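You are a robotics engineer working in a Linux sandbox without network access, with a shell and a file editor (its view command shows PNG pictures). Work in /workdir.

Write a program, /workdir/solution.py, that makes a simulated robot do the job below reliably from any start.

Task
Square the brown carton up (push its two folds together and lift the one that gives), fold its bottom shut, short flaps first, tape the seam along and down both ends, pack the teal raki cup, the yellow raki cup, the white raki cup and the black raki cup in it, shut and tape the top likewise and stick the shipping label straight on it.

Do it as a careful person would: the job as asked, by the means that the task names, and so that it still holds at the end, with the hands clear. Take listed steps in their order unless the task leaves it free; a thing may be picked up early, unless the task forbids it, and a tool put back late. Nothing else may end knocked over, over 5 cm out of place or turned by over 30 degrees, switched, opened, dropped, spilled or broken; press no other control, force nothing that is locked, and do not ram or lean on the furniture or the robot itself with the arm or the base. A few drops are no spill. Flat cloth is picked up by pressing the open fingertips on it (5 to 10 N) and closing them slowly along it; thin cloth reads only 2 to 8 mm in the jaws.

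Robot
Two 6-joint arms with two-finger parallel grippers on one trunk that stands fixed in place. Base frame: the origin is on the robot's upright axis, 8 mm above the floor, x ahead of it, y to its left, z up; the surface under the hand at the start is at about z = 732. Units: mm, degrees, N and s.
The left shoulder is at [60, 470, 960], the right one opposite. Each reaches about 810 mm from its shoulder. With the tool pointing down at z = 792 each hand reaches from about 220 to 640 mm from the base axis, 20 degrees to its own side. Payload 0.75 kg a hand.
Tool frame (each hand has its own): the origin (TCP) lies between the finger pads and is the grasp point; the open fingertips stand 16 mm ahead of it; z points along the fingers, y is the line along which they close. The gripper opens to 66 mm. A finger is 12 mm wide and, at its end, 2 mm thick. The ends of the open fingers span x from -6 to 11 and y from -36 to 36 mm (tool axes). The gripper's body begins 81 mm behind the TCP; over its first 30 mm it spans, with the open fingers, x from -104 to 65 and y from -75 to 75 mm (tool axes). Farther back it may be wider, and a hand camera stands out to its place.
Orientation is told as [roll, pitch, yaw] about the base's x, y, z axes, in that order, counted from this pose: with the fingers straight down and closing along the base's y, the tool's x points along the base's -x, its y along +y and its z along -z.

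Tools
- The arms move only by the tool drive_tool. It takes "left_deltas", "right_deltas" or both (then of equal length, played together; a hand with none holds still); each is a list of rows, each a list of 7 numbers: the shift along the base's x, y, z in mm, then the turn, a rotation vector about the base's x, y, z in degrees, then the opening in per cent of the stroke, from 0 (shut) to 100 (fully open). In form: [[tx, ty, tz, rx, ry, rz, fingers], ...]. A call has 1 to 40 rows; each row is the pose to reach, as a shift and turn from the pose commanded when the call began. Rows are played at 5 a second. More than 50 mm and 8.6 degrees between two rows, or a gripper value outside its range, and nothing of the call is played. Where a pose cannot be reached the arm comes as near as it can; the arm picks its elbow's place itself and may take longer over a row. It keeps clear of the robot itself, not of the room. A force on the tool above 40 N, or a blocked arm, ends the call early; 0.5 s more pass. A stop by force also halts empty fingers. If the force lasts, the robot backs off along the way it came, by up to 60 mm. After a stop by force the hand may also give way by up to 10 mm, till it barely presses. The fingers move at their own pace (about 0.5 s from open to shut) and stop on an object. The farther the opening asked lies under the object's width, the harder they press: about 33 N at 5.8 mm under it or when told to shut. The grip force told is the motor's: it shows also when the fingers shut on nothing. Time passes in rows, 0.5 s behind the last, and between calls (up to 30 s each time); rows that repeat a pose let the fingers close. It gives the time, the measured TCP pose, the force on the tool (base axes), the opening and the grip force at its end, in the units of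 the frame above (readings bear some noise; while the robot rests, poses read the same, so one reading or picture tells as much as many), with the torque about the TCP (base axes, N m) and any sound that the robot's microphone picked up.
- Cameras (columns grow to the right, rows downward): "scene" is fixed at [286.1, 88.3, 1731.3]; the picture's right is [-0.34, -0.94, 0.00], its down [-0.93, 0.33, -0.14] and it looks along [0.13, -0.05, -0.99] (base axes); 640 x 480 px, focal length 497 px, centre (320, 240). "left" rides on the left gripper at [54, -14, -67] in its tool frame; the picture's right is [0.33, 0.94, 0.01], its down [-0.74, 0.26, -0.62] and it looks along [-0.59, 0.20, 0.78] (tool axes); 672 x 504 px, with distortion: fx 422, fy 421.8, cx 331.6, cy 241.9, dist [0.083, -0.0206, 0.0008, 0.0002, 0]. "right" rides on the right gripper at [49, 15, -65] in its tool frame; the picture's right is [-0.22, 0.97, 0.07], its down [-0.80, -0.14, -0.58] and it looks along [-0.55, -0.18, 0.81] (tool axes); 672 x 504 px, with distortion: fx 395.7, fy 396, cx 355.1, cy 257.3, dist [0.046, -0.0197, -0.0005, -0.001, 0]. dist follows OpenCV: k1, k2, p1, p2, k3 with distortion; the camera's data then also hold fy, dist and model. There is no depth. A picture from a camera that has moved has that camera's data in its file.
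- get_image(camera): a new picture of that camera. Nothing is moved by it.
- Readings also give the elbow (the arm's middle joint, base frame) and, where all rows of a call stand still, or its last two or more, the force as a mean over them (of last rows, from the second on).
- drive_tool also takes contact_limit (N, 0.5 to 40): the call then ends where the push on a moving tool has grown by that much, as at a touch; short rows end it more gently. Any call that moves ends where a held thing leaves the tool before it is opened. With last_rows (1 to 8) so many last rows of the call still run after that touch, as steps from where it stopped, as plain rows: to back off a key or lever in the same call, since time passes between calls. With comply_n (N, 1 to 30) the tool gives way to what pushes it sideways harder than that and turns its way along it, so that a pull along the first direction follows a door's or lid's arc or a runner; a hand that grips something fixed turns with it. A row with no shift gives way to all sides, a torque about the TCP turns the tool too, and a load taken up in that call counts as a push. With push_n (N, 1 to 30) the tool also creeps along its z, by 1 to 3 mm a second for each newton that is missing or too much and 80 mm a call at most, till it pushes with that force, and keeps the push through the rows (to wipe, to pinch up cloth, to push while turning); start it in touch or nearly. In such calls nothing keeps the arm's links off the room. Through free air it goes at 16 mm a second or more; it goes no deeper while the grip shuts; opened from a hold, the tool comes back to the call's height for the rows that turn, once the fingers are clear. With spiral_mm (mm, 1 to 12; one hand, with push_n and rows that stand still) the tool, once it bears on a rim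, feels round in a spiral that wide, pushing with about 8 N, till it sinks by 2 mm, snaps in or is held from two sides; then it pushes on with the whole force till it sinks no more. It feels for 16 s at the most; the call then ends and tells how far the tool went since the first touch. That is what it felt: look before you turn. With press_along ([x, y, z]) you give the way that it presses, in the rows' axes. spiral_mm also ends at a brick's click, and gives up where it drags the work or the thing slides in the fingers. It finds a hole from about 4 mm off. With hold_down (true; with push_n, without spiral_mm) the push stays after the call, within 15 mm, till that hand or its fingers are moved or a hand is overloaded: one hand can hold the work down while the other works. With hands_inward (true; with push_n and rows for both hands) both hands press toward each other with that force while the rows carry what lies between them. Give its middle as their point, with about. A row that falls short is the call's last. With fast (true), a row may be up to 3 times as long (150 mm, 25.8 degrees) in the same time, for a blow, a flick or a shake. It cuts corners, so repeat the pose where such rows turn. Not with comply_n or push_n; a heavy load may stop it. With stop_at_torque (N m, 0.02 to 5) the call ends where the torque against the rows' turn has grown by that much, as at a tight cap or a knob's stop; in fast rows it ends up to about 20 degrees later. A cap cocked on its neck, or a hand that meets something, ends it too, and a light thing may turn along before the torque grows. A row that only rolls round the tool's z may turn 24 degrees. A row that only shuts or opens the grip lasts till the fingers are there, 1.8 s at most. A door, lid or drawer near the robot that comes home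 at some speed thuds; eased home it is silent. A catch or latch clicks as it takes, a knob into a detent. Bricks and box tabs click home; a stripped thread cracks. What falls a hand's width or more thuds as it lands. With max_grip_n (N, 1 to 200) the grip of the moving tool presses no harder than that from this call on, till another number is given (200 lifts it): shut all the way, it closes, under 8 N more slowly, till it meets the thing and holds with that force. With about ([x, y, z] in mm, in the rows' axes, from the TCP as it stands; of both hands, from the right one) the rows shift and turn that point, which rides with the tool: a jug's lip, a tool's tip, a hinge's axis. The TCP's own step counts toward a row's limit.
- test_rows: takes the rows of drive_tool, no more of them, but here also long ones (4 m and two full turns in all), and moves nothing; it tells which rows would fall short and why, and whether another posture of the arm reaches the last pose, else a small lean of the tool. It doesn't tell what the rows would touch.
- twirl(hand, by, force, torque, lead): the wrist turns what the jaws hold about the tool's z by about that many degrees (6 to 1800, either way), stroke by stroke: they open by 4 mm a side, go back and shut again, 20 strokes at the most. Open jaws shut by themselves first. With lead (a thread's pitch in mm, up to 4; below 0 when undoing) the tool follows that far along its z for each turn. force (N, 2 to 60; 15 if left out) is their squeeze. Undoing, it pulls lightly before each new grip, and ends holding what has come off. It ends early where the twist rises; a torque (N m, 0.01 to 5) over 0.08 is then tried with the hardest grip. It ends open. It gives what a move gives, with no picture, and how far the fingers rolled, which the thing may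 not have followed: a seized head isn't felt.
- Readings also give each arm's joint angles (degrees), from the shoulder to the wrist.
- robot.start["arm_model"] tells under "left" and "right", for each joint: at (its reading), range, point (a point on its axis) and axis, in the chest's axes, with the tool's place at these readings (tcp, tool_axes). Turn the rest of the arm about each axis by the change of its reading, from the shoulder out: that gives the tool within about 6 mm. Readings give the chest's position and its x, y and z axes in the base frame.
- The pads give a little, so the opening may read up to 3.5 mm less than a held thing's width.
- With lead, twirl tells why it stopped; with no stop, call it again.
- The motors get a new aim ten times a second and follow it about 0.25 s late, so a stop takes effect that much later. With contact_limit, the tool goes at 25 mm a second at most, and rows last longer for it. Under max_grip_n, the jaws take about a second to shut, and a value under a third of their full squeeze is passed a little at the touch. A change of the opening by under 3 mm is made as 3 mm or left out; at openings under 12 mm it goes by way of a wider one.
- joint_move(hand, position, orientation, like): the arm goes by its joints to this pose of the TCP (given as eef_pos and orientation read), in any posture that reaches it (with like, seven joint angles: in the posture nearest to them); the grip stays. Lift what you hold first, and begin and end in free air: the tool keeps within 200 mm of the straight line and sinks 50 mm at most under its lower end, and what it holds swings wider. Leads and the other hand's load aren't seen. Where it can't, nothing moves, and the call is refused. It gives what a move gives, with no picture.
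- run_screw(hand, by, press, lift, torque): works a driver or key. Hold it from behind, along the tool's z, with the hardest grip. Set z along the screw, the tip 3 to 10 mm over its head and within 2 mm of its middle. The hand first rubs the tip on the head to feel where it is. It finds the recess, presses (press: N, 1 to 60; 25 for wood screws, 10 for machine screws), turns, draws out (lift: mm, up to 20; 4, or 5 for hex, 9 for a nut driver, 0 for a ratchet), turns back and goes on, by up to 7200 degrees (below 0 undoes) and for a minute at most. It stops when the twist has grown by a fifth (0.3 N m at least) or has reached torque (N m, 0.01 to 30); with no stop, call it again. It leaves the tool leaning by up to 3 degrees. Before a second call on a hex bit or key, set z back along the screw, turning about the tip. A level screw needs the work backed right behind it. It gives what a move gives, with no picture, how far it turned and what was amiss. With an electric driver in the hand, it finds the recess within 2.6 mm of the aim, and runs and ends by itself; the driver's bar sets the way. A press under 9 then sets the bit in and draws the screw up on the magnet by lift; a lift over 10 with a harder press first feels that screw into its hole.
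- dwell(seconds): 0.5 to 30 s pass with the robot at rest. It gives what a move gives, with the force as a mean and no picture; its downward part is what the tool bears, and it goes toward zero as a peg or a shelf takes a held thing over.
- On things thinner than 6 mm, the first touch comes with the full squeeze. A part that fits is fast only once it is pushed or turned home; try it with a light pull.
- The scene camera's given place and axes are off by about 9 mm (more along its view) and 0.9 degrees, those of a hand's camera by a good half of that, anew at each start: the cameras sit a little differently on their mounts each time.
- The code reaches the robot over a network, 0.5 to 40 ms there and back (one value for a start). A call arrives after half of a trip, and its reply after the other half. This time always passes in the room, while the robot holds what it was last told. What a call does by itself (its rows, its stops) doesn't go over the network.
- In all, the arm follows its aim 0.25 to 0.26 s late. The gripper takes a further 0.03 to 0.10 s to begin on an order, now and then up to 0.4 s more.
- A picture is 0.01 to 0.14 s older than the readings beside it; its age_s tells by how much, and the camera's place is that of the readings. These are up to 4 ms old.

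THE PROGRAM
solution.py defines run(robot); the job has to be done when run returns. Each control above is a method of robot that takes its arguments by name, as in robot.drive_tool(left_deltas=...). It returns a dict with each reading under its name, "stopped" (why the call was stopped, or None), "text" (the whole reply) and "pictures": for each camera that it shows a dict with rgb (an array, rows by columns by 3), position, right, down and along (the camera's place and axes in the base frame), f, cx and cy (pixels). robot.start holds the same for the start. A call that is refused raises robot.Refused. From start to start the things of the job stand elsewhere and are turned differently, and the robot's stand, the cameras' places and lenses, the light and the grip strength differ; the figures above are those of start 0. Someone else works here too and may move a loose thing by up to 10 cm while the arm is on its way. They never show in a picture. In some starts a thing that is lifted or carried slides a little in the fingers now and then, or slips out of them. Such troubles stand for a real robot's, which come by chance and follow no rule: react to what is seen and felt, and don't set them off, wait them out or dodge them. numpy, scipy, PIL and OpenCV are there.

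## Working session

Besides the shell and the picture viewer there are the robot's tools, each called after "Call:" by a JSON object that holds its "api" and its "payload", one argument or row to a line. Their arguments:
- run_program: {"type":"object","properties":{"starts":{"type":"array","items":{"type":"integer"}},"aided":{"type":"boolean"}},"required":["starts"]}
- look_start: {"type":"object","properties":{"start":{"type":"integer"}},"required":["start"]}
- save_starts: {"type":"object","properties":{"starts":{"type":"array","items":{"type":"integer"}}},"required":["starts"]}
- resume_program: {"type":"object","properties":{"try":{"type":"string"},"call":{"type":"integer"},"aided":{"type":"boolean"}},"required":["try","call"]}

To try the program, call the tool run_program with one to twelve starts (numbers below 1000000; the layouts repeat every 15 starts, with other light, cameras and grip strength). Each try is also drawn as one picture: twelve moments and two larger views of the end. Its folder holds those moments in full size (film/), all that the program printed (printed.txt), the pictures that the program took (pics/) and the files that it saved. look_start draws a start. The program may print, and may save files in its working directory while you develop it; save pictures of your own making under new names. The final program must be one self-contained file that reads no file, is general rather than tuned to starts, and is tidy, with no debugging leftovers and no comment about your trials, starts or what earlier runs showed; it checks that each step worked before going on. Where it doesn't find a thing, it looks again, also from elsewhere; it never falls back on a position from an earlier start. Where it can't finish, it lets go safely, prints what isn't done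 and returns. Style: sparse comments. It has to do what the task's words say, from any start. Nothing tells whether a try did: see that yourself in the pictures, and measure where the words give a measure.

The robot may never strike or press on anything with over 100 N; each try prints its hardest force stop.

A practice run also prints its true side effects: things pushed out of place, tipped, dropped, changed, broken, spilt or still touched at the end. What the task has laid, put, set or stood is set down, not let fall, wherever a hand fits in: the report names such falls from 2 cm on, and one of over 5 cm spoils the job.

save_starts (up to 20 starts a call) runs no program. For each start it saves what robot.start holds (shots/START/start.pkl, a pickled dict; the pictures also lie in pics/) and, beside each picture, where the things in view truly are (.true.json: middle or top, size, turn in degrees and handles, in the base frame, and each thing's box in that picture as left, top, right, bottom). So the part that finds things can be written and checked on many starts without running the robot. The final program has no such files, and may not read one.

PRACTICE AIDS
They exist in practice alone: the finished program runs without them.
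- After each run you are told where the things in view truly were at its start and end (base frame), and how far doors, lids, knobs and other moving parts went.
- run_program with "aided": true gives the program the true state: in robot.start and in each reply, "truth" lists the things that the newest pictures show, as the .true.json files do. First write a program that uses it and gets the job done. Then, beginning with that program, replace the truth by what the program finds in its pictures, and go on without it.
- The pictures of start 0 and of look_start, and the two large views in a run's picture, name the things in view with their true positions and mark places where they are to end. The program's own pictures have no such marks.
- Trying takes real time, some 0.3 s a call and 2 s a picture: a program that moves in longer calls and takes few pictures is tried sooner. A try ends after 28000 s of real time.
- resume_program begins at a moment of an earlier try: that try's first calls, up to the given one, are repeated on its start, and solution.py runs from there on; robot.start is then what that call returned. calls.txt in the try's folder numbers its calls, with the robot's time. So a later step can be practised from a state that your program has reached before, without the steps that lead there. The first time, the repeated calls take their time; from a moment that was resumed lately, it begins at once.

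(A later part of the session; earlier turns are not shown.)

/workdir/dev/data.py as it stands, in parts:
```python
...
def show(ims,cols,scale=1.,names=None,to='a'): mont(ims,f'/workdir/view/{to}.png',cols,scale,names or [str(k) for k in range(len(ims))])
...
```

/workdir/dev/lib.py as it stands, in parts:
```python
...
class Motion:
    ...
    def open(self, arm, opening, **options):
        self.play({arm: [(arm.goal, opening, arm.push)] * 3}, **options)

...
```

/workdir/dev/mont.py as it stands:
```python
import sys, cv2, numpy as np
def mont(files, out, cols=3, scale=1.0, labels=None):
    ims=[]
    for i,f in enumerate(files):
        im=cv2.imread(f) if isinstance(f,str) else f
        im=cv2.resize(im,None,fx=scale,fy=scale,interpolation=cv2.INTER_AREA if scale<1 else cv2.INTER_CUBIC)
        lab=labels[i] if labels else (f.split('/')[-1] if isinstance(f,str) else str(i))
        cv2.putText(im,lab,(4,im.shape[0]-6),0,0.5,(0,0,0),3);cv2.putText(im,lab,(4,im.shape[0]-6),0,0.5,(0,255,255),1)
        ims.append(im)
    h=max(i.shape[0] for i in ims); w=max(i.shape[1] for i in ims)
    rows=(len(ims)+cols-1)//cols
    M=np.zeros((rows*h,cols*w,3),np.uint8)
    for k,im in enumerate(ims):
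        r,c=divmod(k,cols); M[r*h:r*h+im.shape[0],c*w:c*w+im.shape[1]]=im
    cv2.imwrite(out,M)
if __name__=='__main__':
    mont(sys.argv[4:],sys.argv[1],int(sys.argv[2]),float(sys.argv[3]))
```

```bash
cd /workdir && head -5 runs/136_start183/calls.txt | cut -c1-220; wc -l runs/136_start*/calls.txt; ls runs/136_start183/pics | grep -v json | head -20
```

```text
1 0.8 s joint_move
2 1.5 s joint_move
3 6.8 s drive_tool
4 10.9 s drive_tool
5 15.2 s drive_tool
   869 runs/136_start174/calls.txt
   818 runs/136_start175/calls.txt
   915 runs/136_start176/calls.txt
   836 runs/136_start177/calls.txt
   885 runs/136_start178/calls.txt
   900 runs/136_start179/calls.txt
   927 runs/136_start180/calls.txt
   802 runs/136_start181/calls.txt
   931 runs/136_start182/calls.txt
   968 runs/136_start183/calls.txt
   913 runs/136_start184/calls.txt
   909 runs/136_start185/calls.txt
 10673 total
000_left.png
000_right.png
000_scene.png
009_left.png
012_left.png
017_left.png
022_left.png
027_right.png
031_right.png
034_right.png
039_right.png
043_right.png
050_left.png
054_left.png
060_left.png
064_left.png
068_left.png
073_left.png
078_left.png
083_left.png
```

```bash
cd /workdir && ls runs/136_start183/pics | grep -v json | tr '\n' ' ' | sed 's/.png//g'; echo; ls runs/136_start184/pics | grep -v json | tr '\n' ' ' | sed 's/.png//g'
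```

```text
000_left 000_right 000_scene 009_left 012_left 017_left 022_left 027_right 031_right 034_right 039_right 043_right 050_left 054_left 060_left 064_left 068_left 073_left 078_left 083_left 087_left 093_right 097_right 1013_left 1017_left 101_right 1021_right 1025_right 1029_left 1032_left 105_right 109_right 113_right 117_right 122_right 127_right 136_right 151_right 166_left 170_left 174_right 178_right 188_left 192_left 196_right 201_right 205_left 207_right 249_left 254_left 258_right 262_right 269_left 281_left 285_left 289_right 293_right 299_left 301_right 312_left 316_left 319_right 323_right 329_left 331_right 371_left 374_left 378_right 381_right 388_left 398_right 401_right 403_left 408_right 412_right 453_left 458_left 462_right 465_right 469_left 471_right 480_left 484_left 487_right 491_right 496_left 508_left 511_left 514_right 518_right 523_right 531_right 538_right 543_right 546_right 549_right 554_right 563_left 567_left 571_right 575_right 580_right 583_right 586_right 589_right 592_right 596_right 603_left 606_left 610_right 614_right 619_right 623_right 626_right 629_right 633_right 638_right 653_right 657_right 661_right 669_right 676_right 681_right 684_right 688_right 693_right 700_right 707_right 711_right 715_right 719_right 724_right 731_right 736_left 740_left 744_right 751_right 756_right 759_right 764_right 768_left 778_left 782_left 785_right 789_right 793_left 795_right 807_left 810_left 814_right 818_right 822_left 824_right 863_left 867_left 871_right 875_right 880_left 889_right 893_right 895_left 900_right 903_right 941_left 945_left 949_right 952_right 957_right 967_left 969_left 982_left 986_left 989_right 993_right 
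000_left 000_right 000_scene 009_left 012_left 016_left 019_left 026_right 030_right 035_right 040_right 044_right 051_left 056_left 062_left 067_left 071_left 077_left 081_left 086_left 091_left 097_right 102_right 106_right 110_right 114_right 118_right 123_right 129_right 134_right 142_right 157_right 172_right 185_left 189_left 193_right 196_right 202_left 207_left 210_left 234_left 239_left 243_right 247_right 251_left 253_right 295_left 299_left 303_right 307_right 313_left 324_left 328_left 331_right 336_right 341_left 343_right 355_left 359_left 362_right 365_right 371_left 373_right 414_left 418_left 421_right 425_right 430_left 434_left 439_left 443_left 451_right 455_right 458_left 463_right 467_right 508_left 512_left 516_right 520_right 524_left 526_right 535_left 539_left 542_right 545_right 550_left 562_left 566_left 570_right 574_right 578_right 586_right 594_right 599_right 602_right 606_right 611_right 618_right 626_right 631_right 638_right 646_right 651_right 654_right 658_right 663_right 670_right 678_right 683_right 686_right 690_right 695_left 705_left 709_left 713_right 717_right 722_left 724_right 734_left 738_left 741_right 745_right 749_left 751_right 791_left 794_left 798_right 802_right 806_left 815_right 818_right 820_left 825_right 829_right 868_left 872_left 876_right 879_right 884_right 894_left 896_left 908_left 912_left 915_right 918_right 939_left 943_left 947_right 951_right 955_left 958_left 963_left 
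```

View /workdir/runs/136_start183/film.png

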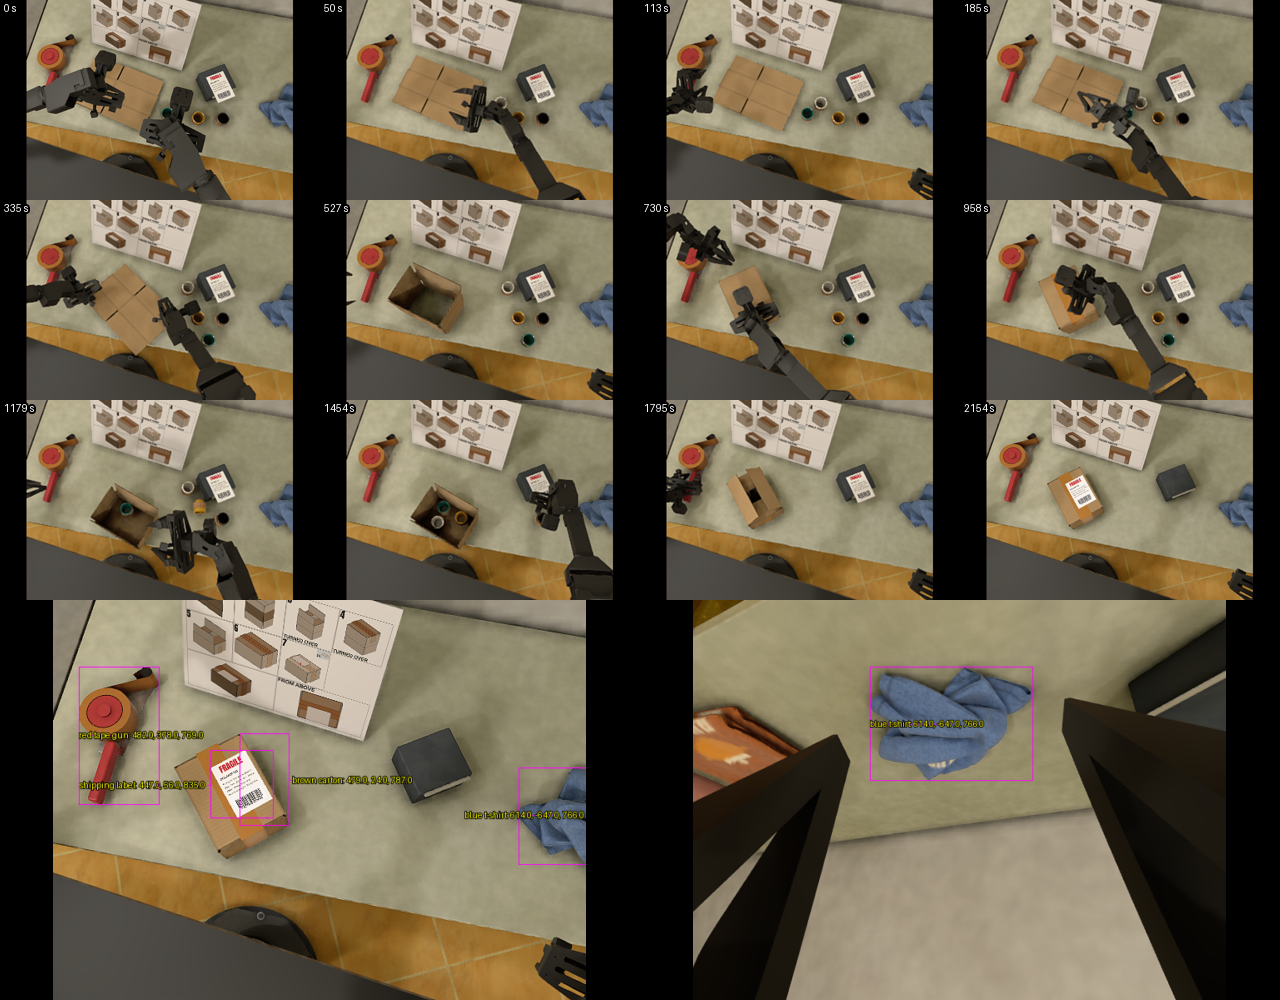

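```bash
cd /workdir && ./p <<'E'
import glob,os,cv2
from PIL import Image
import numpy as np
fs=sorted(glob.glob('runs/136_start183/pics/*.png'),key=lambda f:int(os.path.basename(f).split('_')[0]))
fs=[f for f in fs if 514<=int(os.path.basename(f).split('_')[0])<=700 and 'right' in f]
show([np.array(Image.open(f).convert('RGB')) for f in fs],7,0.36,[os.path.basename(f)[:-4] for f in fs],'c183')
print(len(fs))
E
sed -n 38,60p dev/data.py; awk '$2>1090 && $2<1215' runs/136_start183/calls.txt | tr '\n' ';'
```

```text
35
def crop_brown(im,size=190):
    f=cv2.GaussianBlur(im,(0,0),2).astype(float); w=(f[...,2]>1.5*f[...,0]).astype(float); h,k=im.shape[:2]
    yy,xx=np.mgrid[:h,:k]; c=np.array([170,k/2])
    for _ in range(3): g=w*np.exp(-((yy-c[0])**2+(xx-c[1])**2)/2/60**2)*np.exp(-((yy-170)**2+(xx-k/2)**2)/2/60**2); c=np.array([(g*yy).sum(),(g*xx).sum()])/g.sum()
    return cv2.getRectSubPix(im,(size,size),(c[1],c[0]))
def plain_tapes(pat):
    "side views after each taping of tidy runs, and the last look at the label"
    ims=[];names=[]
    for run in sorted(glob.glob('/workdir/runs/'+pat)):
        F=sorted((int(os.path.basename(f).split('_')[0]),f) for f in glob.glob(run+'/pics/*t.png')); s=''.join(f[-7] for _,f in F).replace('e','l').replace('g','r')
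        for i in range(5,len(F)-3):
            if s[i-5:i+4]=='rrlrrllrr' and F[i][0]-F[i-1][0]>20:
                for k in(1,3): ims.append(np.uint8(255*(crop_brown(cv2.imread(F[i+k][1]),290)/255)**.75)); names.append(f"{run.split('start')[1]} {F[i+k][0]}")
    return ims,names
466 1098.4 s drive_tool;467 1103.2 s drive_tool;468 1104.2 s dwell;469 1105.2 s dwell;470 1105.2 s get_image;471 1108.2 s drive_tool;472 1110.3 s drive_tool;473 1112.0 s drive_tool;474 1117.3 s drive_tool;475 1118.3 s dwell;476 1119.3 s dwell;477 1119.3 s get_image;478 1121.2 s drive_tool;479 1123.5 s drive_tool;480 1125.7 s drive_tool;481 1127.0 s drive_tool;482 1131.3 s drive_tool;483 1132.3 s dwell;484 1132.3 s get_image;485 1133.1 s drive_tool;486 1134.7 s drive_tool;487 1135.7 s dwell;488 1136.7 s dwell;489 1136.8 s get_image;490 1138.2 s drive_tool;491 1139.2 s dwell;492 1139.2 s get_image;493 1140.7 s drive_tool;494 1141.7 s dwell;495 1141.7 s get_image;496 1142.6 s drive_tool;497 1146.6 s drive_tool;498 1147.6 s dwell;499 1148.6 s dwell;500 1148.6 s get_image;501 1151.6 s drive_tool;502 1153.3 s drive_tool;503 1154.0 s drive_tool;504 1156.3 s drive_tool;505 1160.1 s drive_tool;506 1160.8 s drive_tool;507 1165.7 s drive_tool;508 1166.7 s dwell;509 1166.7 s get_image;510 1171.9 s drive_tool;511 1172.9 s dwell;512 1173.9 s dwell;513 1173.9 s get_image;514 1179.0 s drive_tool;515 1180.0 s dwell;516 1180.0 s get_image;517 1182.6 s drive_tool;518 1183.6 s dwell;519 1184.6 s dwell;520 1184.6 s get_image;521 1195.0 s drive_tool;522 1199.6 s drive_tool;523 1200.6 s dwell;524 1201.6 s dwell;525 1201.7 s get_image;526 1205.7 s drive_tool;527 1206.7 s dwell;528 1206.7 s get_image;529 1211.4 s drive_tool;530 1212.4 s dwell;531 1212.4 s get_image;
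```

View /workdir/view/c183.png

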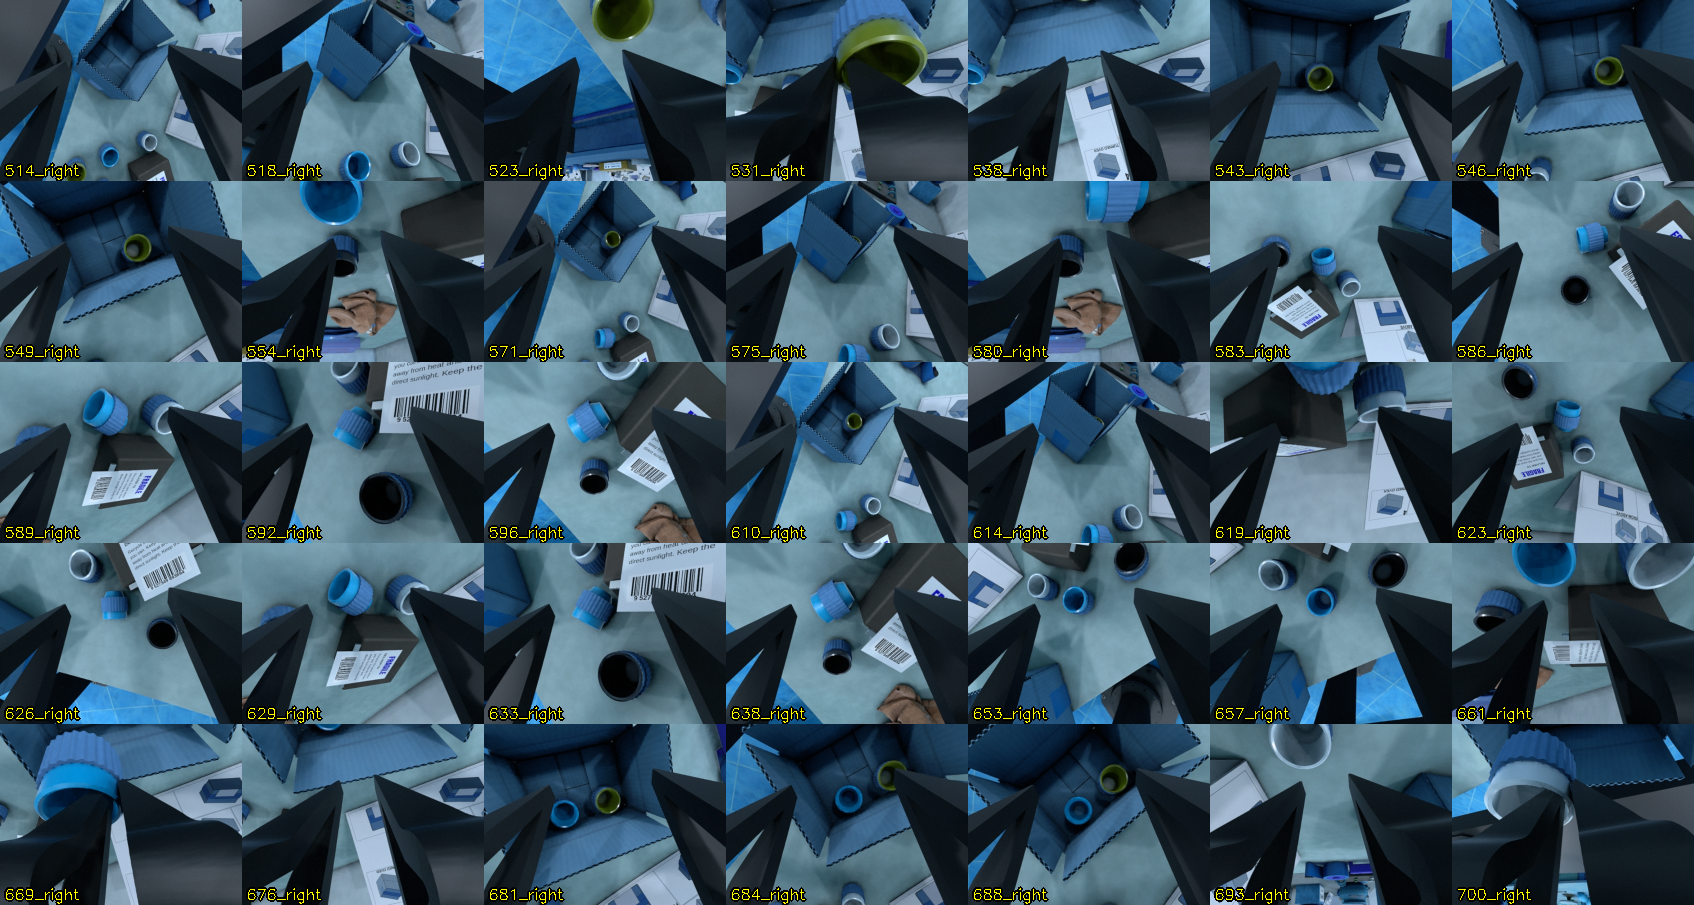

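```bash
cd /workdir && ./p <<'E'
import glob,os,cv2,re,itertools
ims=[];names=[]
for run in sorted(glob.glob('runs/136_start*')):
    F=sorted((int(os.path.basename(f).split('_')[0]),f) for f in glob.glob(run+'/pics/*t.png')); s=''.join(f[-7] for _,f in F).replace('e','l').replace('g','r')
    print(run[-3:],' '.join(f"{k}{len(list(g))}" for k,g in itertools.groupby(s)))
    m=list(re.finditer('r{7,}',s))[-1]
    for k in (3,2):
        ims.append(np.uint8(255*(cv2.imread(F[m.end()-k][1])/255)**.7)); names.append(f"{run[-3:]} {F[m.end()-k][0]}")
show(ims,6,0.42,names,'in136')
E
```

```text
174 l1 r1 l4 r5 l9 r12 l2 r2 l3 r2 l1 r1 l2 r2 l3 r2 l1 r1 l2 r2 l1 r1 l2 r2 l1 r2 l1 r2 l2 r2 l1 r1 l2 r2 l3 r17 l3 r2 l1 r1 l2 r2 l1 r1 l2 r2 l1 r2 l1 r2 l2 r3 l4 r2 l2 r2 l3
175 l1 r1 l4 r5 l9 r11 l2 r2 l2 r2 l1 r1 l2 r2 l3 r2 l1 r1 l2 r2 l1 r1 l2 r2 l1 r2 l1 r2 l2 r2 l1 r1 l2 r2 l3 r13 l2 r1 l3 r2 l1 r1 l2 r2 l1 r1 l2 r2 l1 r2 l1 r2 l2 r3 l4 r2 l2 r2 l2
176 l1 r1 l4 r5 l9 r12 l2 r2 l3 r2 l1 r1 l2 r2 l3 r2 l1 r1 l2 r2 l1 r1 l2 r2 l1 r2 l1 r2 l2 r2 l1 r1 l2 r2 l3 r27 l3 r2 l1 r1 l2 r2 l1 r1 l2 r2 l1 r2 l1 r2 l2 r5 l4 r2 l2 r2 l3
177 l1 r1 l4 r5 l9 r11 l2 r2 l2 r2 l1 r1 l2 r2 l3 r2 l1 r1 l2 r2 l1 r1 l2 r2 l1 r2 l1 r2 l2 r2 l1 r1 l2 r2 l3 r9 l2 r11 l3 r2 l1 r1 l2 r2 l1 r1 l2 r2 l1 r2 l1 r2 l2 r3 l4 r2 l2 r2 l2
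178 l1 r1 l4 r5 l9 r11 l3 r2 l2 r2 l1 r1 l2 r2 l3 r2 l1 r1 l2 r2 l1 r1 l2 r2 l1 r2 l1 r2 l2 r2 l1 r1 l2 r2 l3 r20 l2 r2 l4 r2 l2 r2 l1 r1 l2 r2 l1 r1 l2 r2 l1 r2 l1 r2 l2 r3 l4 r2 l2 r2 l2
179 l1 r1 l4 r5 l9 r13 l2 r2 l3 r2 l1 r1 l2 r2 l3 r2 l1 r1 l2 r2 l1 r1 l2 r2 l1 r2 l1 r2 l2 r2 l1 r1 l2 r2 l3 r23 l3 r2 l1 r1 l2 r2 l1 r1 l2 r2 l1 r2 l1 r2 l2 r3 l4 r2 l2 r2 l3
180 l1 r1 l4 r5 l9 r10 l3 r2 l3 r2 l1 r1 l2 r2 l3 r2 l1 r1 l2 r2 l1 r1 l2 r2 l1 r2 l1 r2 l2 r2 l1 r1 l2 r2 l3 r2 l3 r13 l2 r11 l3 r2 l2 r2 l1 r1 l2 r2 l1 r1 l2 r2 l1 r2 l1 r2 l2 r3 l4 r2 l2 r2 l3
181 l1 r1 l4 r5 l9 r11 l2 r2 l2 r2 l1 r1 l2 r2 l3 r2 l1 r1 l2 r2 l1 r1 l2 r2 l1 r2 l1 r2 l2 r2 l1 r1 l2 r2 l3 r14 l3 r2 l1 r1 l2 r2 l1 r1 l2 r2 l1 r2 l1 r2 l2 r3 l4 r2 l2 r2 l2
182 l1 r1 l4 r5 l9 r12 l2 r2 l3 r2 l1 r1 l2 r2 l3 r2 l1 r1 l2 r2 l1 r1 l2 r2 l1 r2 l1 r2 l2 r2 l1 r1 l2 r2 l3 r23 l3 r2 l1 r1 l2 r2 l1 r1 l2 r2 l1 r2 l1 r2 l2 r5 l4 r2 l2 r2 l5 r2 l5
183 l1 r1 l4 r5 l9 r11 l2 r2 l2 r2 l1 r1 l2 r2 l3 r2 l1 r1 l2 r2 l1 r1 l2 r2 l1 r2 l1 r2 l2 r2 l1 r1 l2 r2 l3 r9 l2 r8 l2 r24 l2 r5 l3 r2 l1 r1 l2 r2 l1 r1 l2 r2 l1 r2 l1 r2 l2 r3 l4 r2 l2 r2 l2
184 l1 r1 l4 r5 l9 r12 l2 r2 l5 r2 l1 r1 l2 r2 l3 r2 l1 r1 l2 r2 l1 r1 l2 r2 l4 r2 l1 r2 l2 r2 l1 r1 l2 r2 l3 r23 l3 r2 l1 r1 l2 r2 l1 r1 l2 r2 l1 r2 l1 r2 l2 r3 l4 r2 l2 r2 l3
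185 l1 r1 l4 r5 l9 r13 l2 r2 l3 r2 l2 r2 l1 r1 l2 r2 l3 r2 l1 r1 l2 r2 l1 r1 l2 r2 l1 r2 l1 r2 l2 r2 l1 r1 l2 r2 l3 r20 l3 r2 l1 r1 l2 r2 l1 r1 l2 r2 l1 r2 l1 r2 l2 r3 l4 r2 l2 r2 l3
```

View /workdir/view/in136.png

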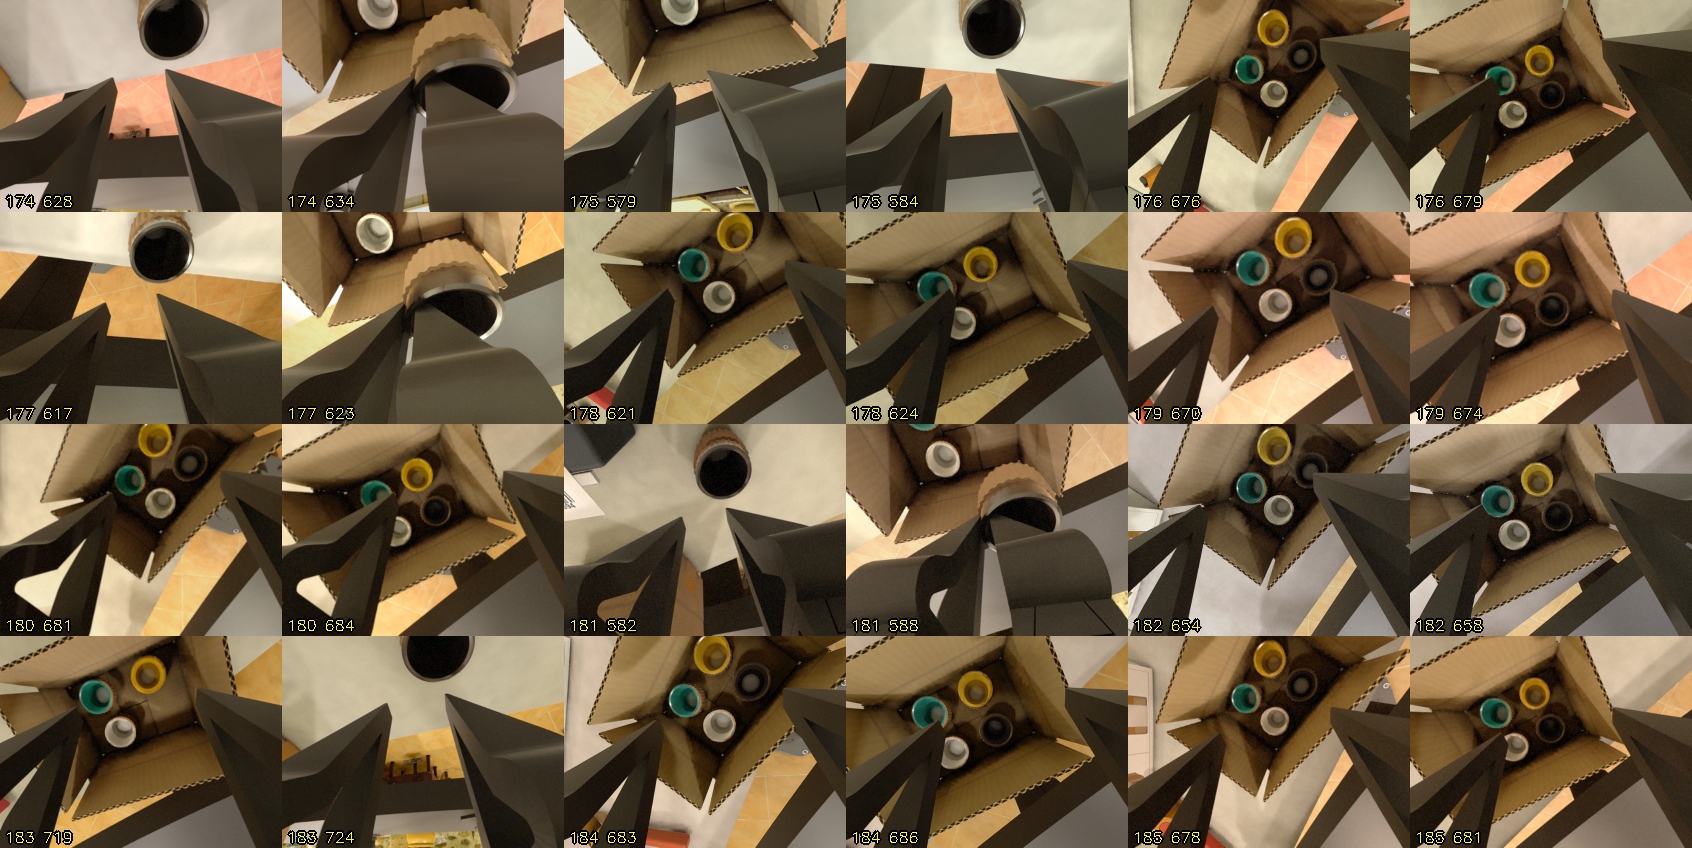

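```bash
cd /workdir && ./p <<'E'
import glob,os,cv2,re,itertools
ims=[];names=[]
for run in sorted(glob.glob('runs/136_start*')):
    F=sorted((int(os.path.basename(f).split('_')[0]),f) for f in glob.glob(run+'/pics/*t.png')); s=''.join(f[-7] for _,f in F).replace('e','l').replace('g','r')
    if run[-3:] not in('174','175','177','178','181','183'): continue
    m=list(re.finditer('r{7,}',s))[-1]
    j=s.index('lllrr',m.end())
    for k in (-1,0,1,2,3,4):
        ims.append(np.uint8(255*(cv2.imread(F[j+k][1])/255)**.6)); names.append(f"{run[-3:]} {F[j+k][0]}")
show(ims,6,0.42,names,'in136b')
E
grep -n "def pack\b\|def pack(\|def set_cup\|def pack_cup\|def pick_cup\|def take_cup" solution.py
```

```text
1780:    def take_cup(self, name, plans, enough=8):
1803:    def set_cup(self, arm, way):
1835:    def pack(self, name):
```

View /workdir/view/in136b.png

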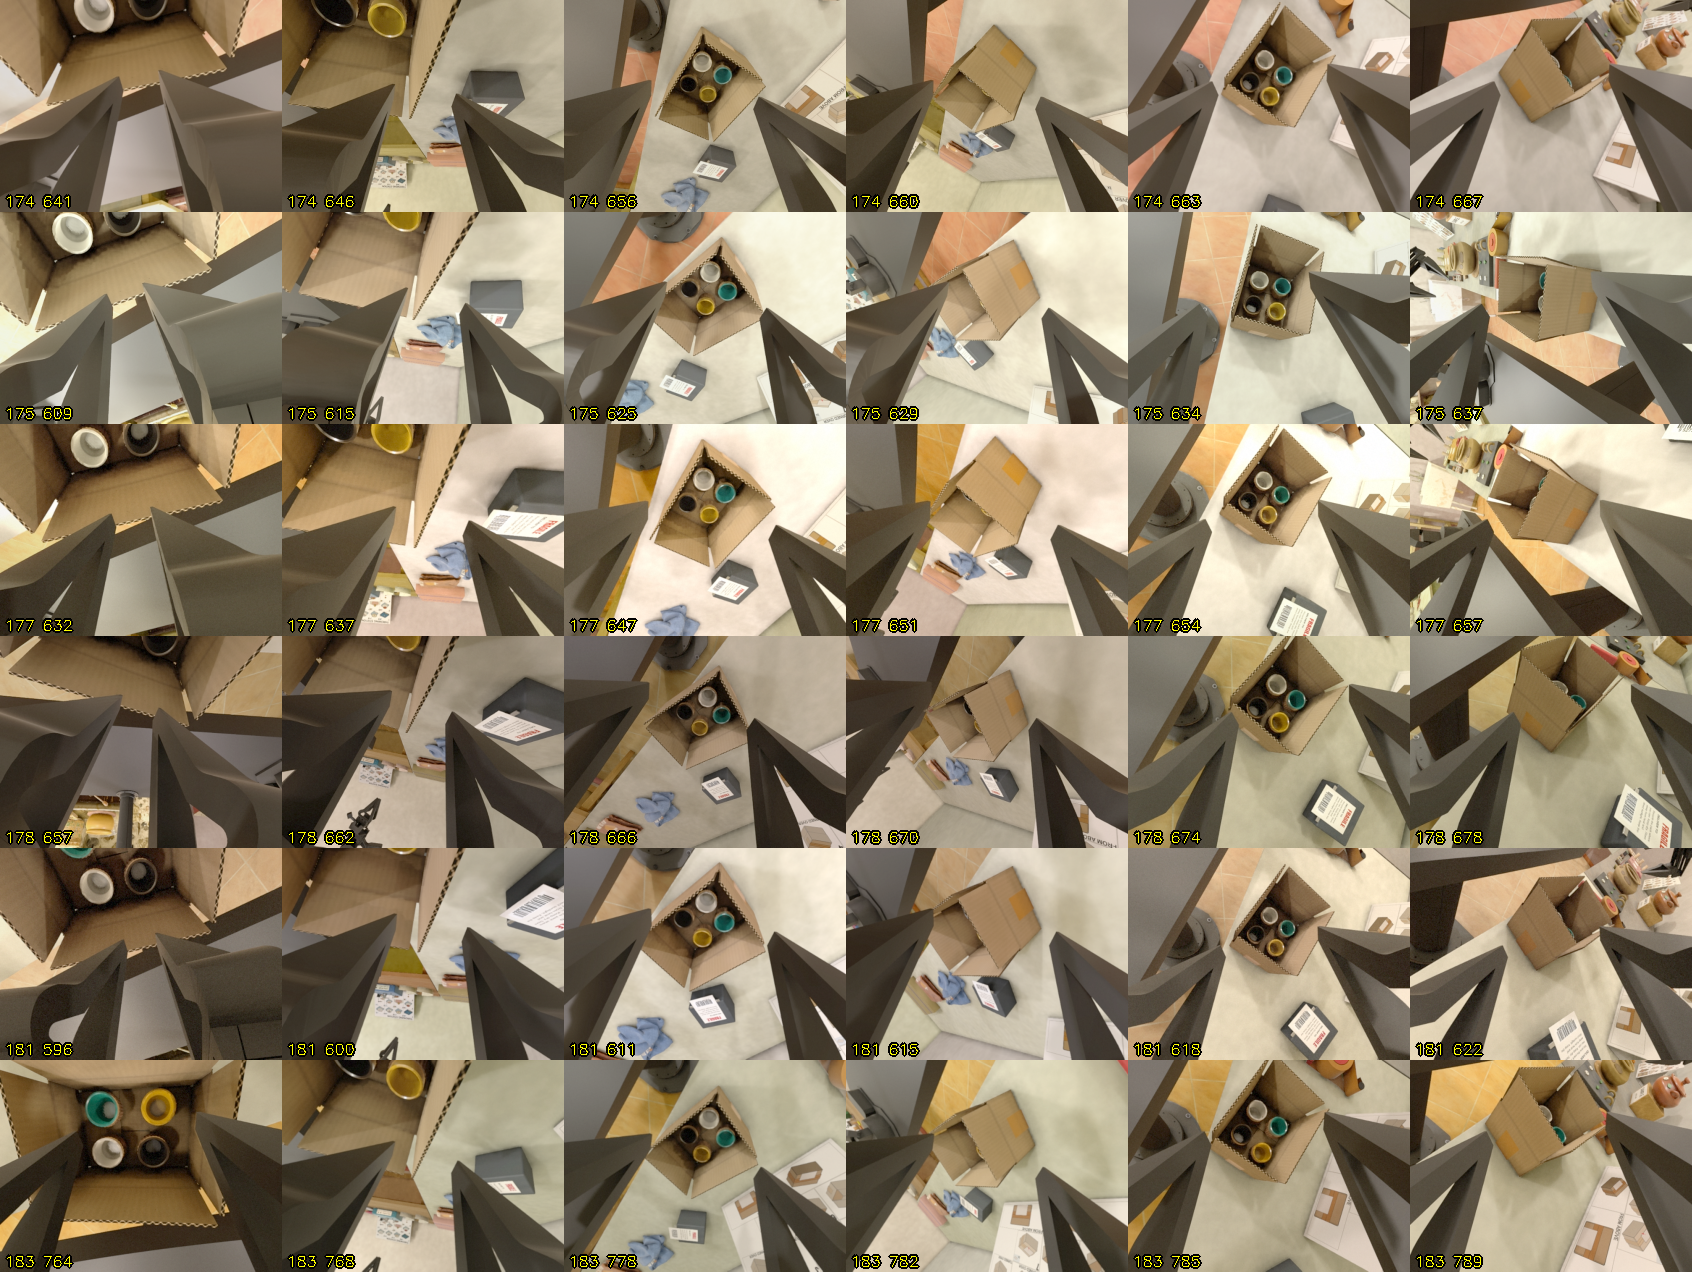

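```bash
cd /workdir && sed -n 1776,1900p solution.py; ./p <<'E'
import glob,os,cv2,re,itertools
ims=[];names=[]
def add(run,F,idx):
    for k in idx:
        ims.append(np.uint8(255*(cv2.imread(F[k][1])/255)**.7)); names.append(f"{run[-3:]} {F[k][0]}")
for n in ('175','177','178','180','183'):
    run='runs/136_start'+n
    F=sorted((int(os.path.basename(f).split('_')[0]),f) for f in glob.glob(run+'/pics/*t.png')); s=''.join(f[-7] for _,f in F).replace('e','l').replace('g','r')
    m=[m for m in re.finditer('r{7,}ll(?=r)',s) if m.start()>50][-1]; e=m.end()
    add(run,F,[e-4,e-3,e-2,e,e+1,e+2])
show(ims,6,0.42,names,'x136')
E
```

```text
            if ease > -2:
                ease = min(ease, max([self.rate(arm, poses, opening, (name, "arm"), (0,))[0] for poses in choices], default=-99))
        return ease

    def take_cup(self, name, plans, enough=8):
        """Lifts a cup by an easy one of the plans (arm, grip, ways down to its new place); returns its arm and ways."""
        rated = []
        for plan in plans:
            rated.append((self.cup_ease(name, *plan), plan))
            if rated[-1][0] >= enough:
                break
        arm, grip, ways = max(rated, key=lambda r: r[0])[1]
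        opening = cup_opening(grip)
        self.rest(self.other(arm))
        _, end = self.choose(arm, {k: way @ grip for k, way in enumerate(ways)}, 0, (name, "table", "carton"), (0,))
        yaw = self.approach(name, arm, cup_holds(self.things[name], grip), opening, near=end)
        pose = self.things[name] @ turn(2, yaw) @ grip
        self.move(arm.to([shift(0, 0, 30) @ pose, pose]), step=6)
        self.grasp(arm, name + " cup", opening - 28, opening - 10, 22)
        arm.hold(name, grip, CUP_SHAPE)
        del self.room[name]
        self.move(arm.to(shift(0, 0, 40) @ pose), step=8)
        return arm, ways

    def cup_way(self, arm, ways):
        return ways[self.reach(arm, {k: way @ arm.grip for k, way in enumerate(ways)}, 0, ("table", "carton"), (0,), 4)]

    def set_cup(self, arm, way):
        name, poses = arm.held, way @ arm.grip
        for pose in poses[1:-1]:
            self.move(arm.to(pose), step=10)
            if (arm.pose - arm.target)[2, 3] > 6:
                self.move(arm.to(poses[0]), step=10)
                self.bare &= norm((MAP - origin(way[-1]))[..., :2]) > 10
                self.lost += [cup for cup in CUPS if cup != name]
                raise Failed(f"something stands where the {name} cup is to go")
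        self.move(arm.to(poses[-1]), step=3)
        if arm.width < 1.5:
            raise Failed(f"the {name} cup has slipped")
        arm.hold(None)
        self.put(name, way[-1] if tilt_of(way[-1]) else shift(origin(way[-1])))
        self.open(arm, min(arm.width + 18, STROKE))
        self.move(arm.to(poses[-2::-1]), step=10)

    def berth(self, u, w):
        """The roomiest place for a cup in one quarter of the carton."""
        places = grid(u * np.arange(22, 41, 3), w * np.arange(21, 37, 3)).reshape(-1, 2)
        return max(places, key=lambda place: min(self.elbow_room(place), 58) - 0.1 * norm(place - [34 * u, 30 * w]))

    def away_from(self, name):
        """A spot to which the standing carton can be slid so that a hand gets at that cup."""
        def worth(spot):
            way = between(self.station(PACKING), self.station(spot), 4)
            rim = at(way, rectangle(-LENGTH / 2, -WIDTH / 2, LENGTH / 2, WIDTH / 2, 25)[::5])
            room = min(norm(rim[-1] - origin(self.things[name])).min(), 130)
            return room + 9 * min(self.spare(rim, (), ("carton",)).min(), 12) - 0.2 * norm(spot - PACKING)

        return max(PACKING + grid(range(-25, 76, 25), range(-90, 181, 30), [0]).reshape(-1, 3), key=worth)

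    def pack(self, name):
        def plans():
            return [(arm, cup_pinch(np.sign(berth.prod()), 15), down_into(self.carton, berth)) for arm in self.arms[::-1]]

        self.set_up(PACKING)
        if name in self.berths:
            return
        berth = max((self.berth(*quarter) for quarter in QUARTERS), key=lambda berth: min(self.elbow_room(berth), 55))
        if tilt_of(self.things[name]) or all(self.cup_ease(name, *plan) <= -2 for plan in plans()):
            self.set_up(self.away_from(name))
            if tilt_of(self.things[name]):
                self.right_cup(name)
            else:
                self.park_cup(name, self.stations())
            self.set_up(PACKING)
        arm, _ = self.take_cup(name, plans())
        self.set_cup(arm, self.close_in(lambda carton: self.cup_way(arm, down_into(carton, berth)), [arm]))
        seen = self.spot(name, [self.picture(arm)], level(self.table + 2 * CARD, origin(self.things[name])[:2], (60, 60)), 15)
        del self.room[name]
        if seen:
            self.berths[name] = at(inv(self.carton.pose), origin(self.things[name]))
        elif not self.spot_packed(name):
            self.lost.append(name)
            raise Failed(f"the {name} cup is not in the carton")

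    # The tape gun

    def gun_ease(self, pose, pitches=(TAPING_PITCH,)):
        return max(self.rate(self.left, pose @ GUN_HOLDS[pitch], 50, ON_GUN, (0,))[0] for pitch in pitches)

    def gun_places(self, x, y, headings, busy=()):
        """Poses for the gun on the table, roomy and near ones first."""
        poses = place(*grid(x, y, [self.table + GUN_LIES], headings).reshape(-1, 4).T)
        spare = (self.spare(at(poses, GUN_SHAPE[3:, :3]), busy, ("gun",)) - GUN_SHAPE[3:, 3]).min(1)
        spare = np.minimum(spare, gap_to(self.obstacles(("table", "trunk", "gun")) + list(busy), at(poses, [-50, 0, 0])) - 18)
        worth = spare.clip(None, 20) - 0.05 * np.array([distance(pose, self.things["gun"]) for pose in poses])
        return poses[np.argsort(-worth)]

    def gun_berth(self, busy):
        for pose in self.gun_places(range(280, 461, 20), range(300, 641, 20), range(-30, 61, 10), busy):
            if self.gun_ease(pose) > 9:
                return pose
        raise Failed("there is no room for the tape gun")

    def park_gun(self, busy):
        """Sees to it that the gun lies out of the way, and so that it can be taken for taping."""
        self.fetch_gun()
        if not (gun_misses(busy, self.things["gun"]) and self.gun_ease(self.things["gun"]) > 2):
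            berth = self.gun_berth(busy)
            self.take_gun()
            self.lay_gun(berth)

    def fetch_gun(self):
        """Lays a gun that is upside down or out of reach where the left hand can take it."""
        if "gun" not in self.room:
            self.seek("gun")
        here = self.things["gun"]
        if here[2, 2] > 0 and self.gun_ease(here, GUN_HOLDS) >= 0:
            return
        on_plate = inv(here) @ place(*origin(here)[:2], self.table + GUN_LIES, heading(here))
        holds = {hold: on_plate @ gun_lift(*hold)
                 for hold in itertools.product((0, 12, -12), (0, 120, 240, -130), (90, 65, 115, 45, 135))}
        arm = max(self.arms, key=lambda arm: min(max(self.rate(arm, here @ way, 40, ON_GUN)[0] for way in holds.values()), 3))
        self.rest(self.other(arm))
        way = holds[self.approach("gun", arm, holds, 40, (0, 180))]
        roll = turn(2, 180 * (here[2, 2] * arm.target[:3, 0] @ here[:3, 0] < 0))
```

View /workdir/view/x136.png

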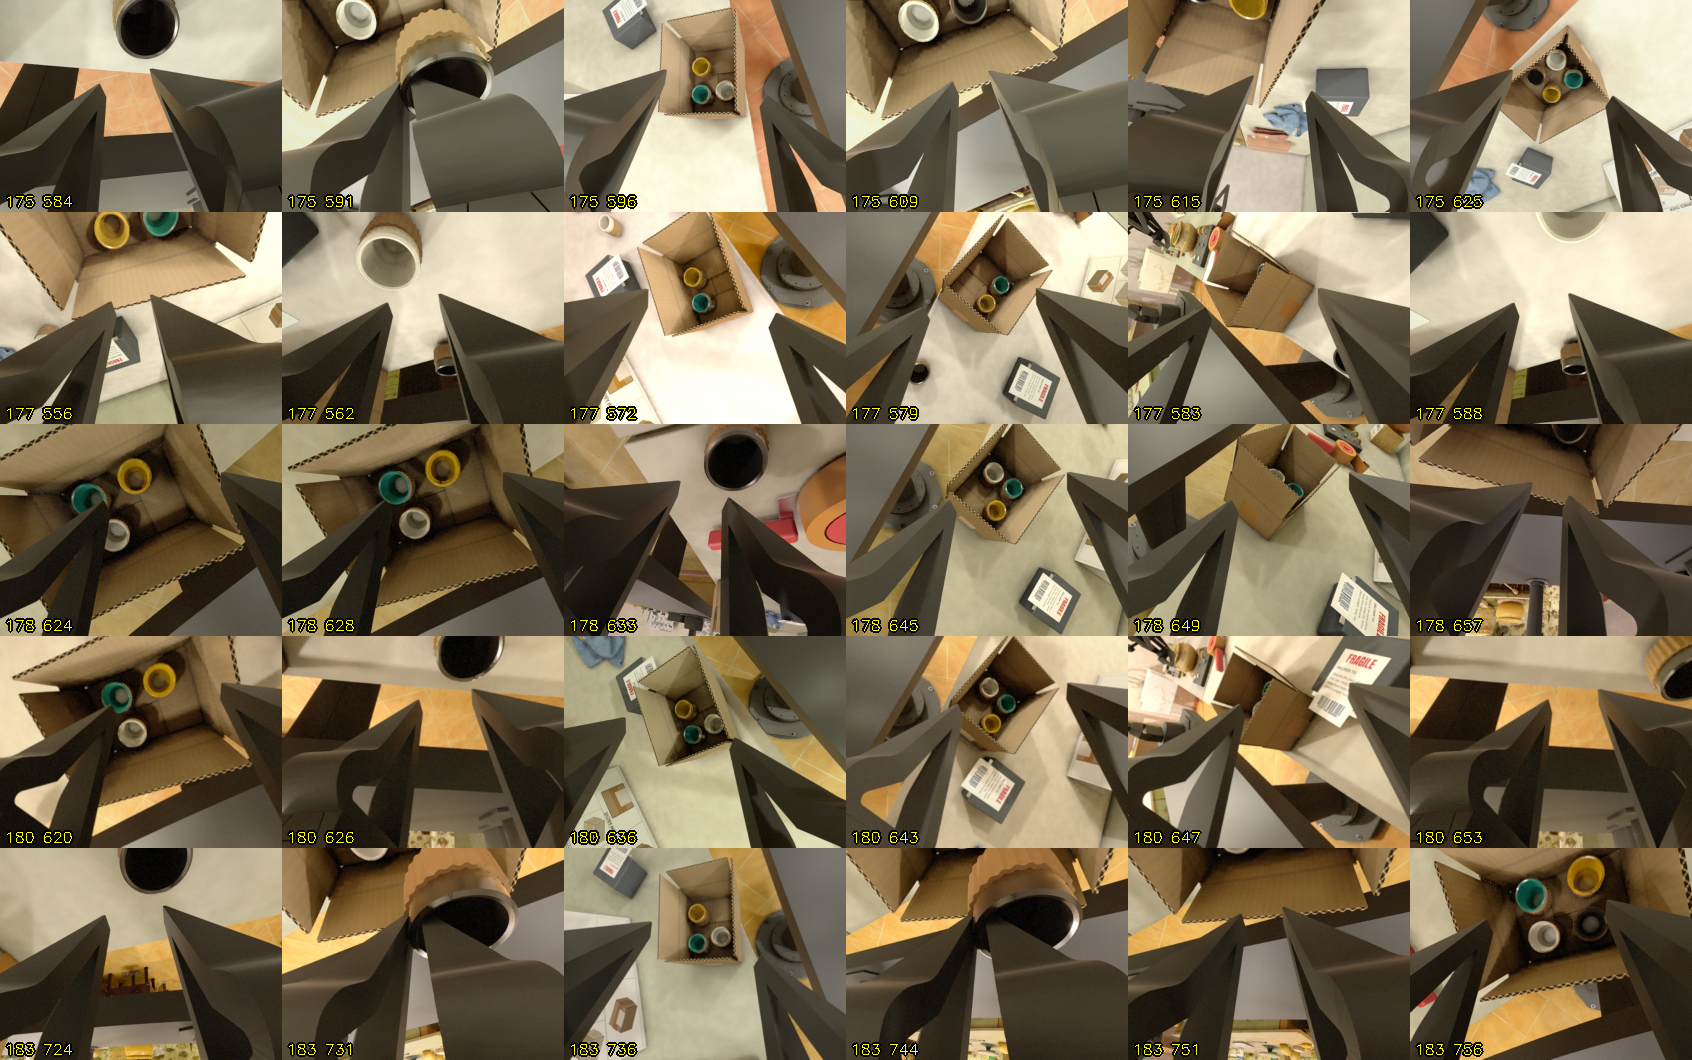

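```bash
cd /workdir && ./p <<'E'
import glob,os,cv2,re,itertools
ims=[];names=[]
def load(n):
    run='runs/136_start'+n
    F=sorted((int(os.path.basename(f).split('_')[0]),f) for f in glob.glob(run+'/pics/*t.png')); s=''.join(f[-7] for _,f in F).replace('e','l').replace('g','r')
    return run,F,s
def add(run,F,idx):
    for k in idx:
        ims.append(np.uint8(255*(cv2.imread(F[k][1])/255)**.8)); names.append(f"{run[-3:]} {F[k][0]}")
run,F,s=load('182'); add(run,F,range(len(F)-12,len(F)))
run,F,s=load('184'); j=s.index('rrllllrr',50); add(run,F,range(j+1,j+7))
run,F,s=load('180'); j=s.index('lllrrlllrrrrrrr',50); add(run,F,range(j,j+6))
show(ims,6,0.42,names,'y136')
E
cmp solution.py runs/136_start183/solution.py && echo identical; grep -nE "open\(|pickle|imwrite|truth|DEV" solution.py | grep -v "self.open(\|def open(" | head
```

```text
identical
```

View /workdir/view/y136.png

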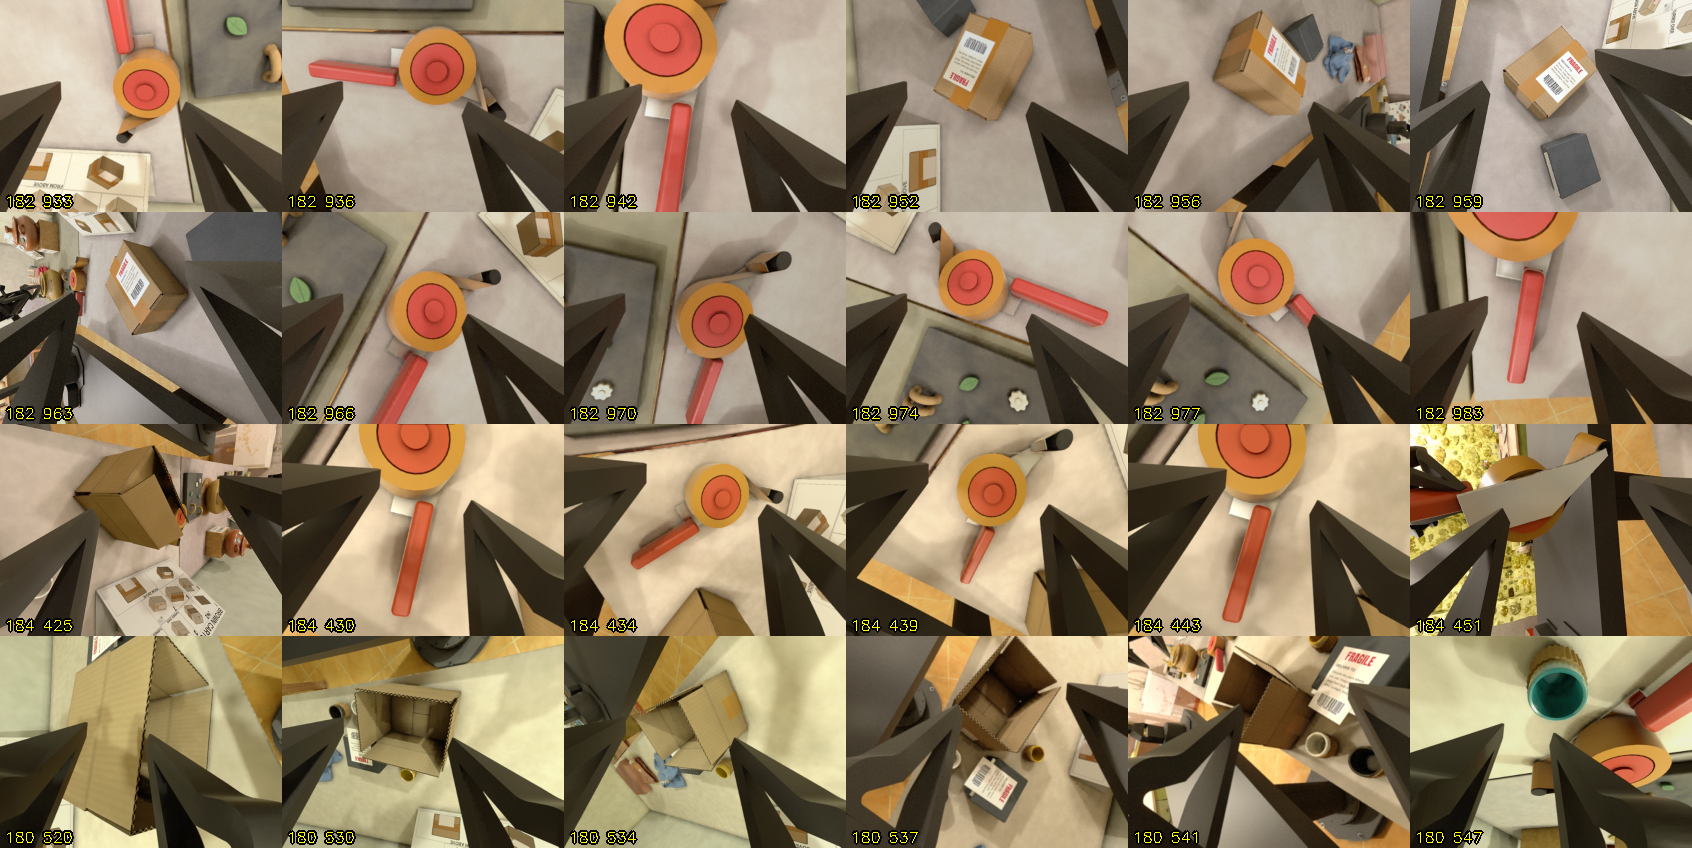

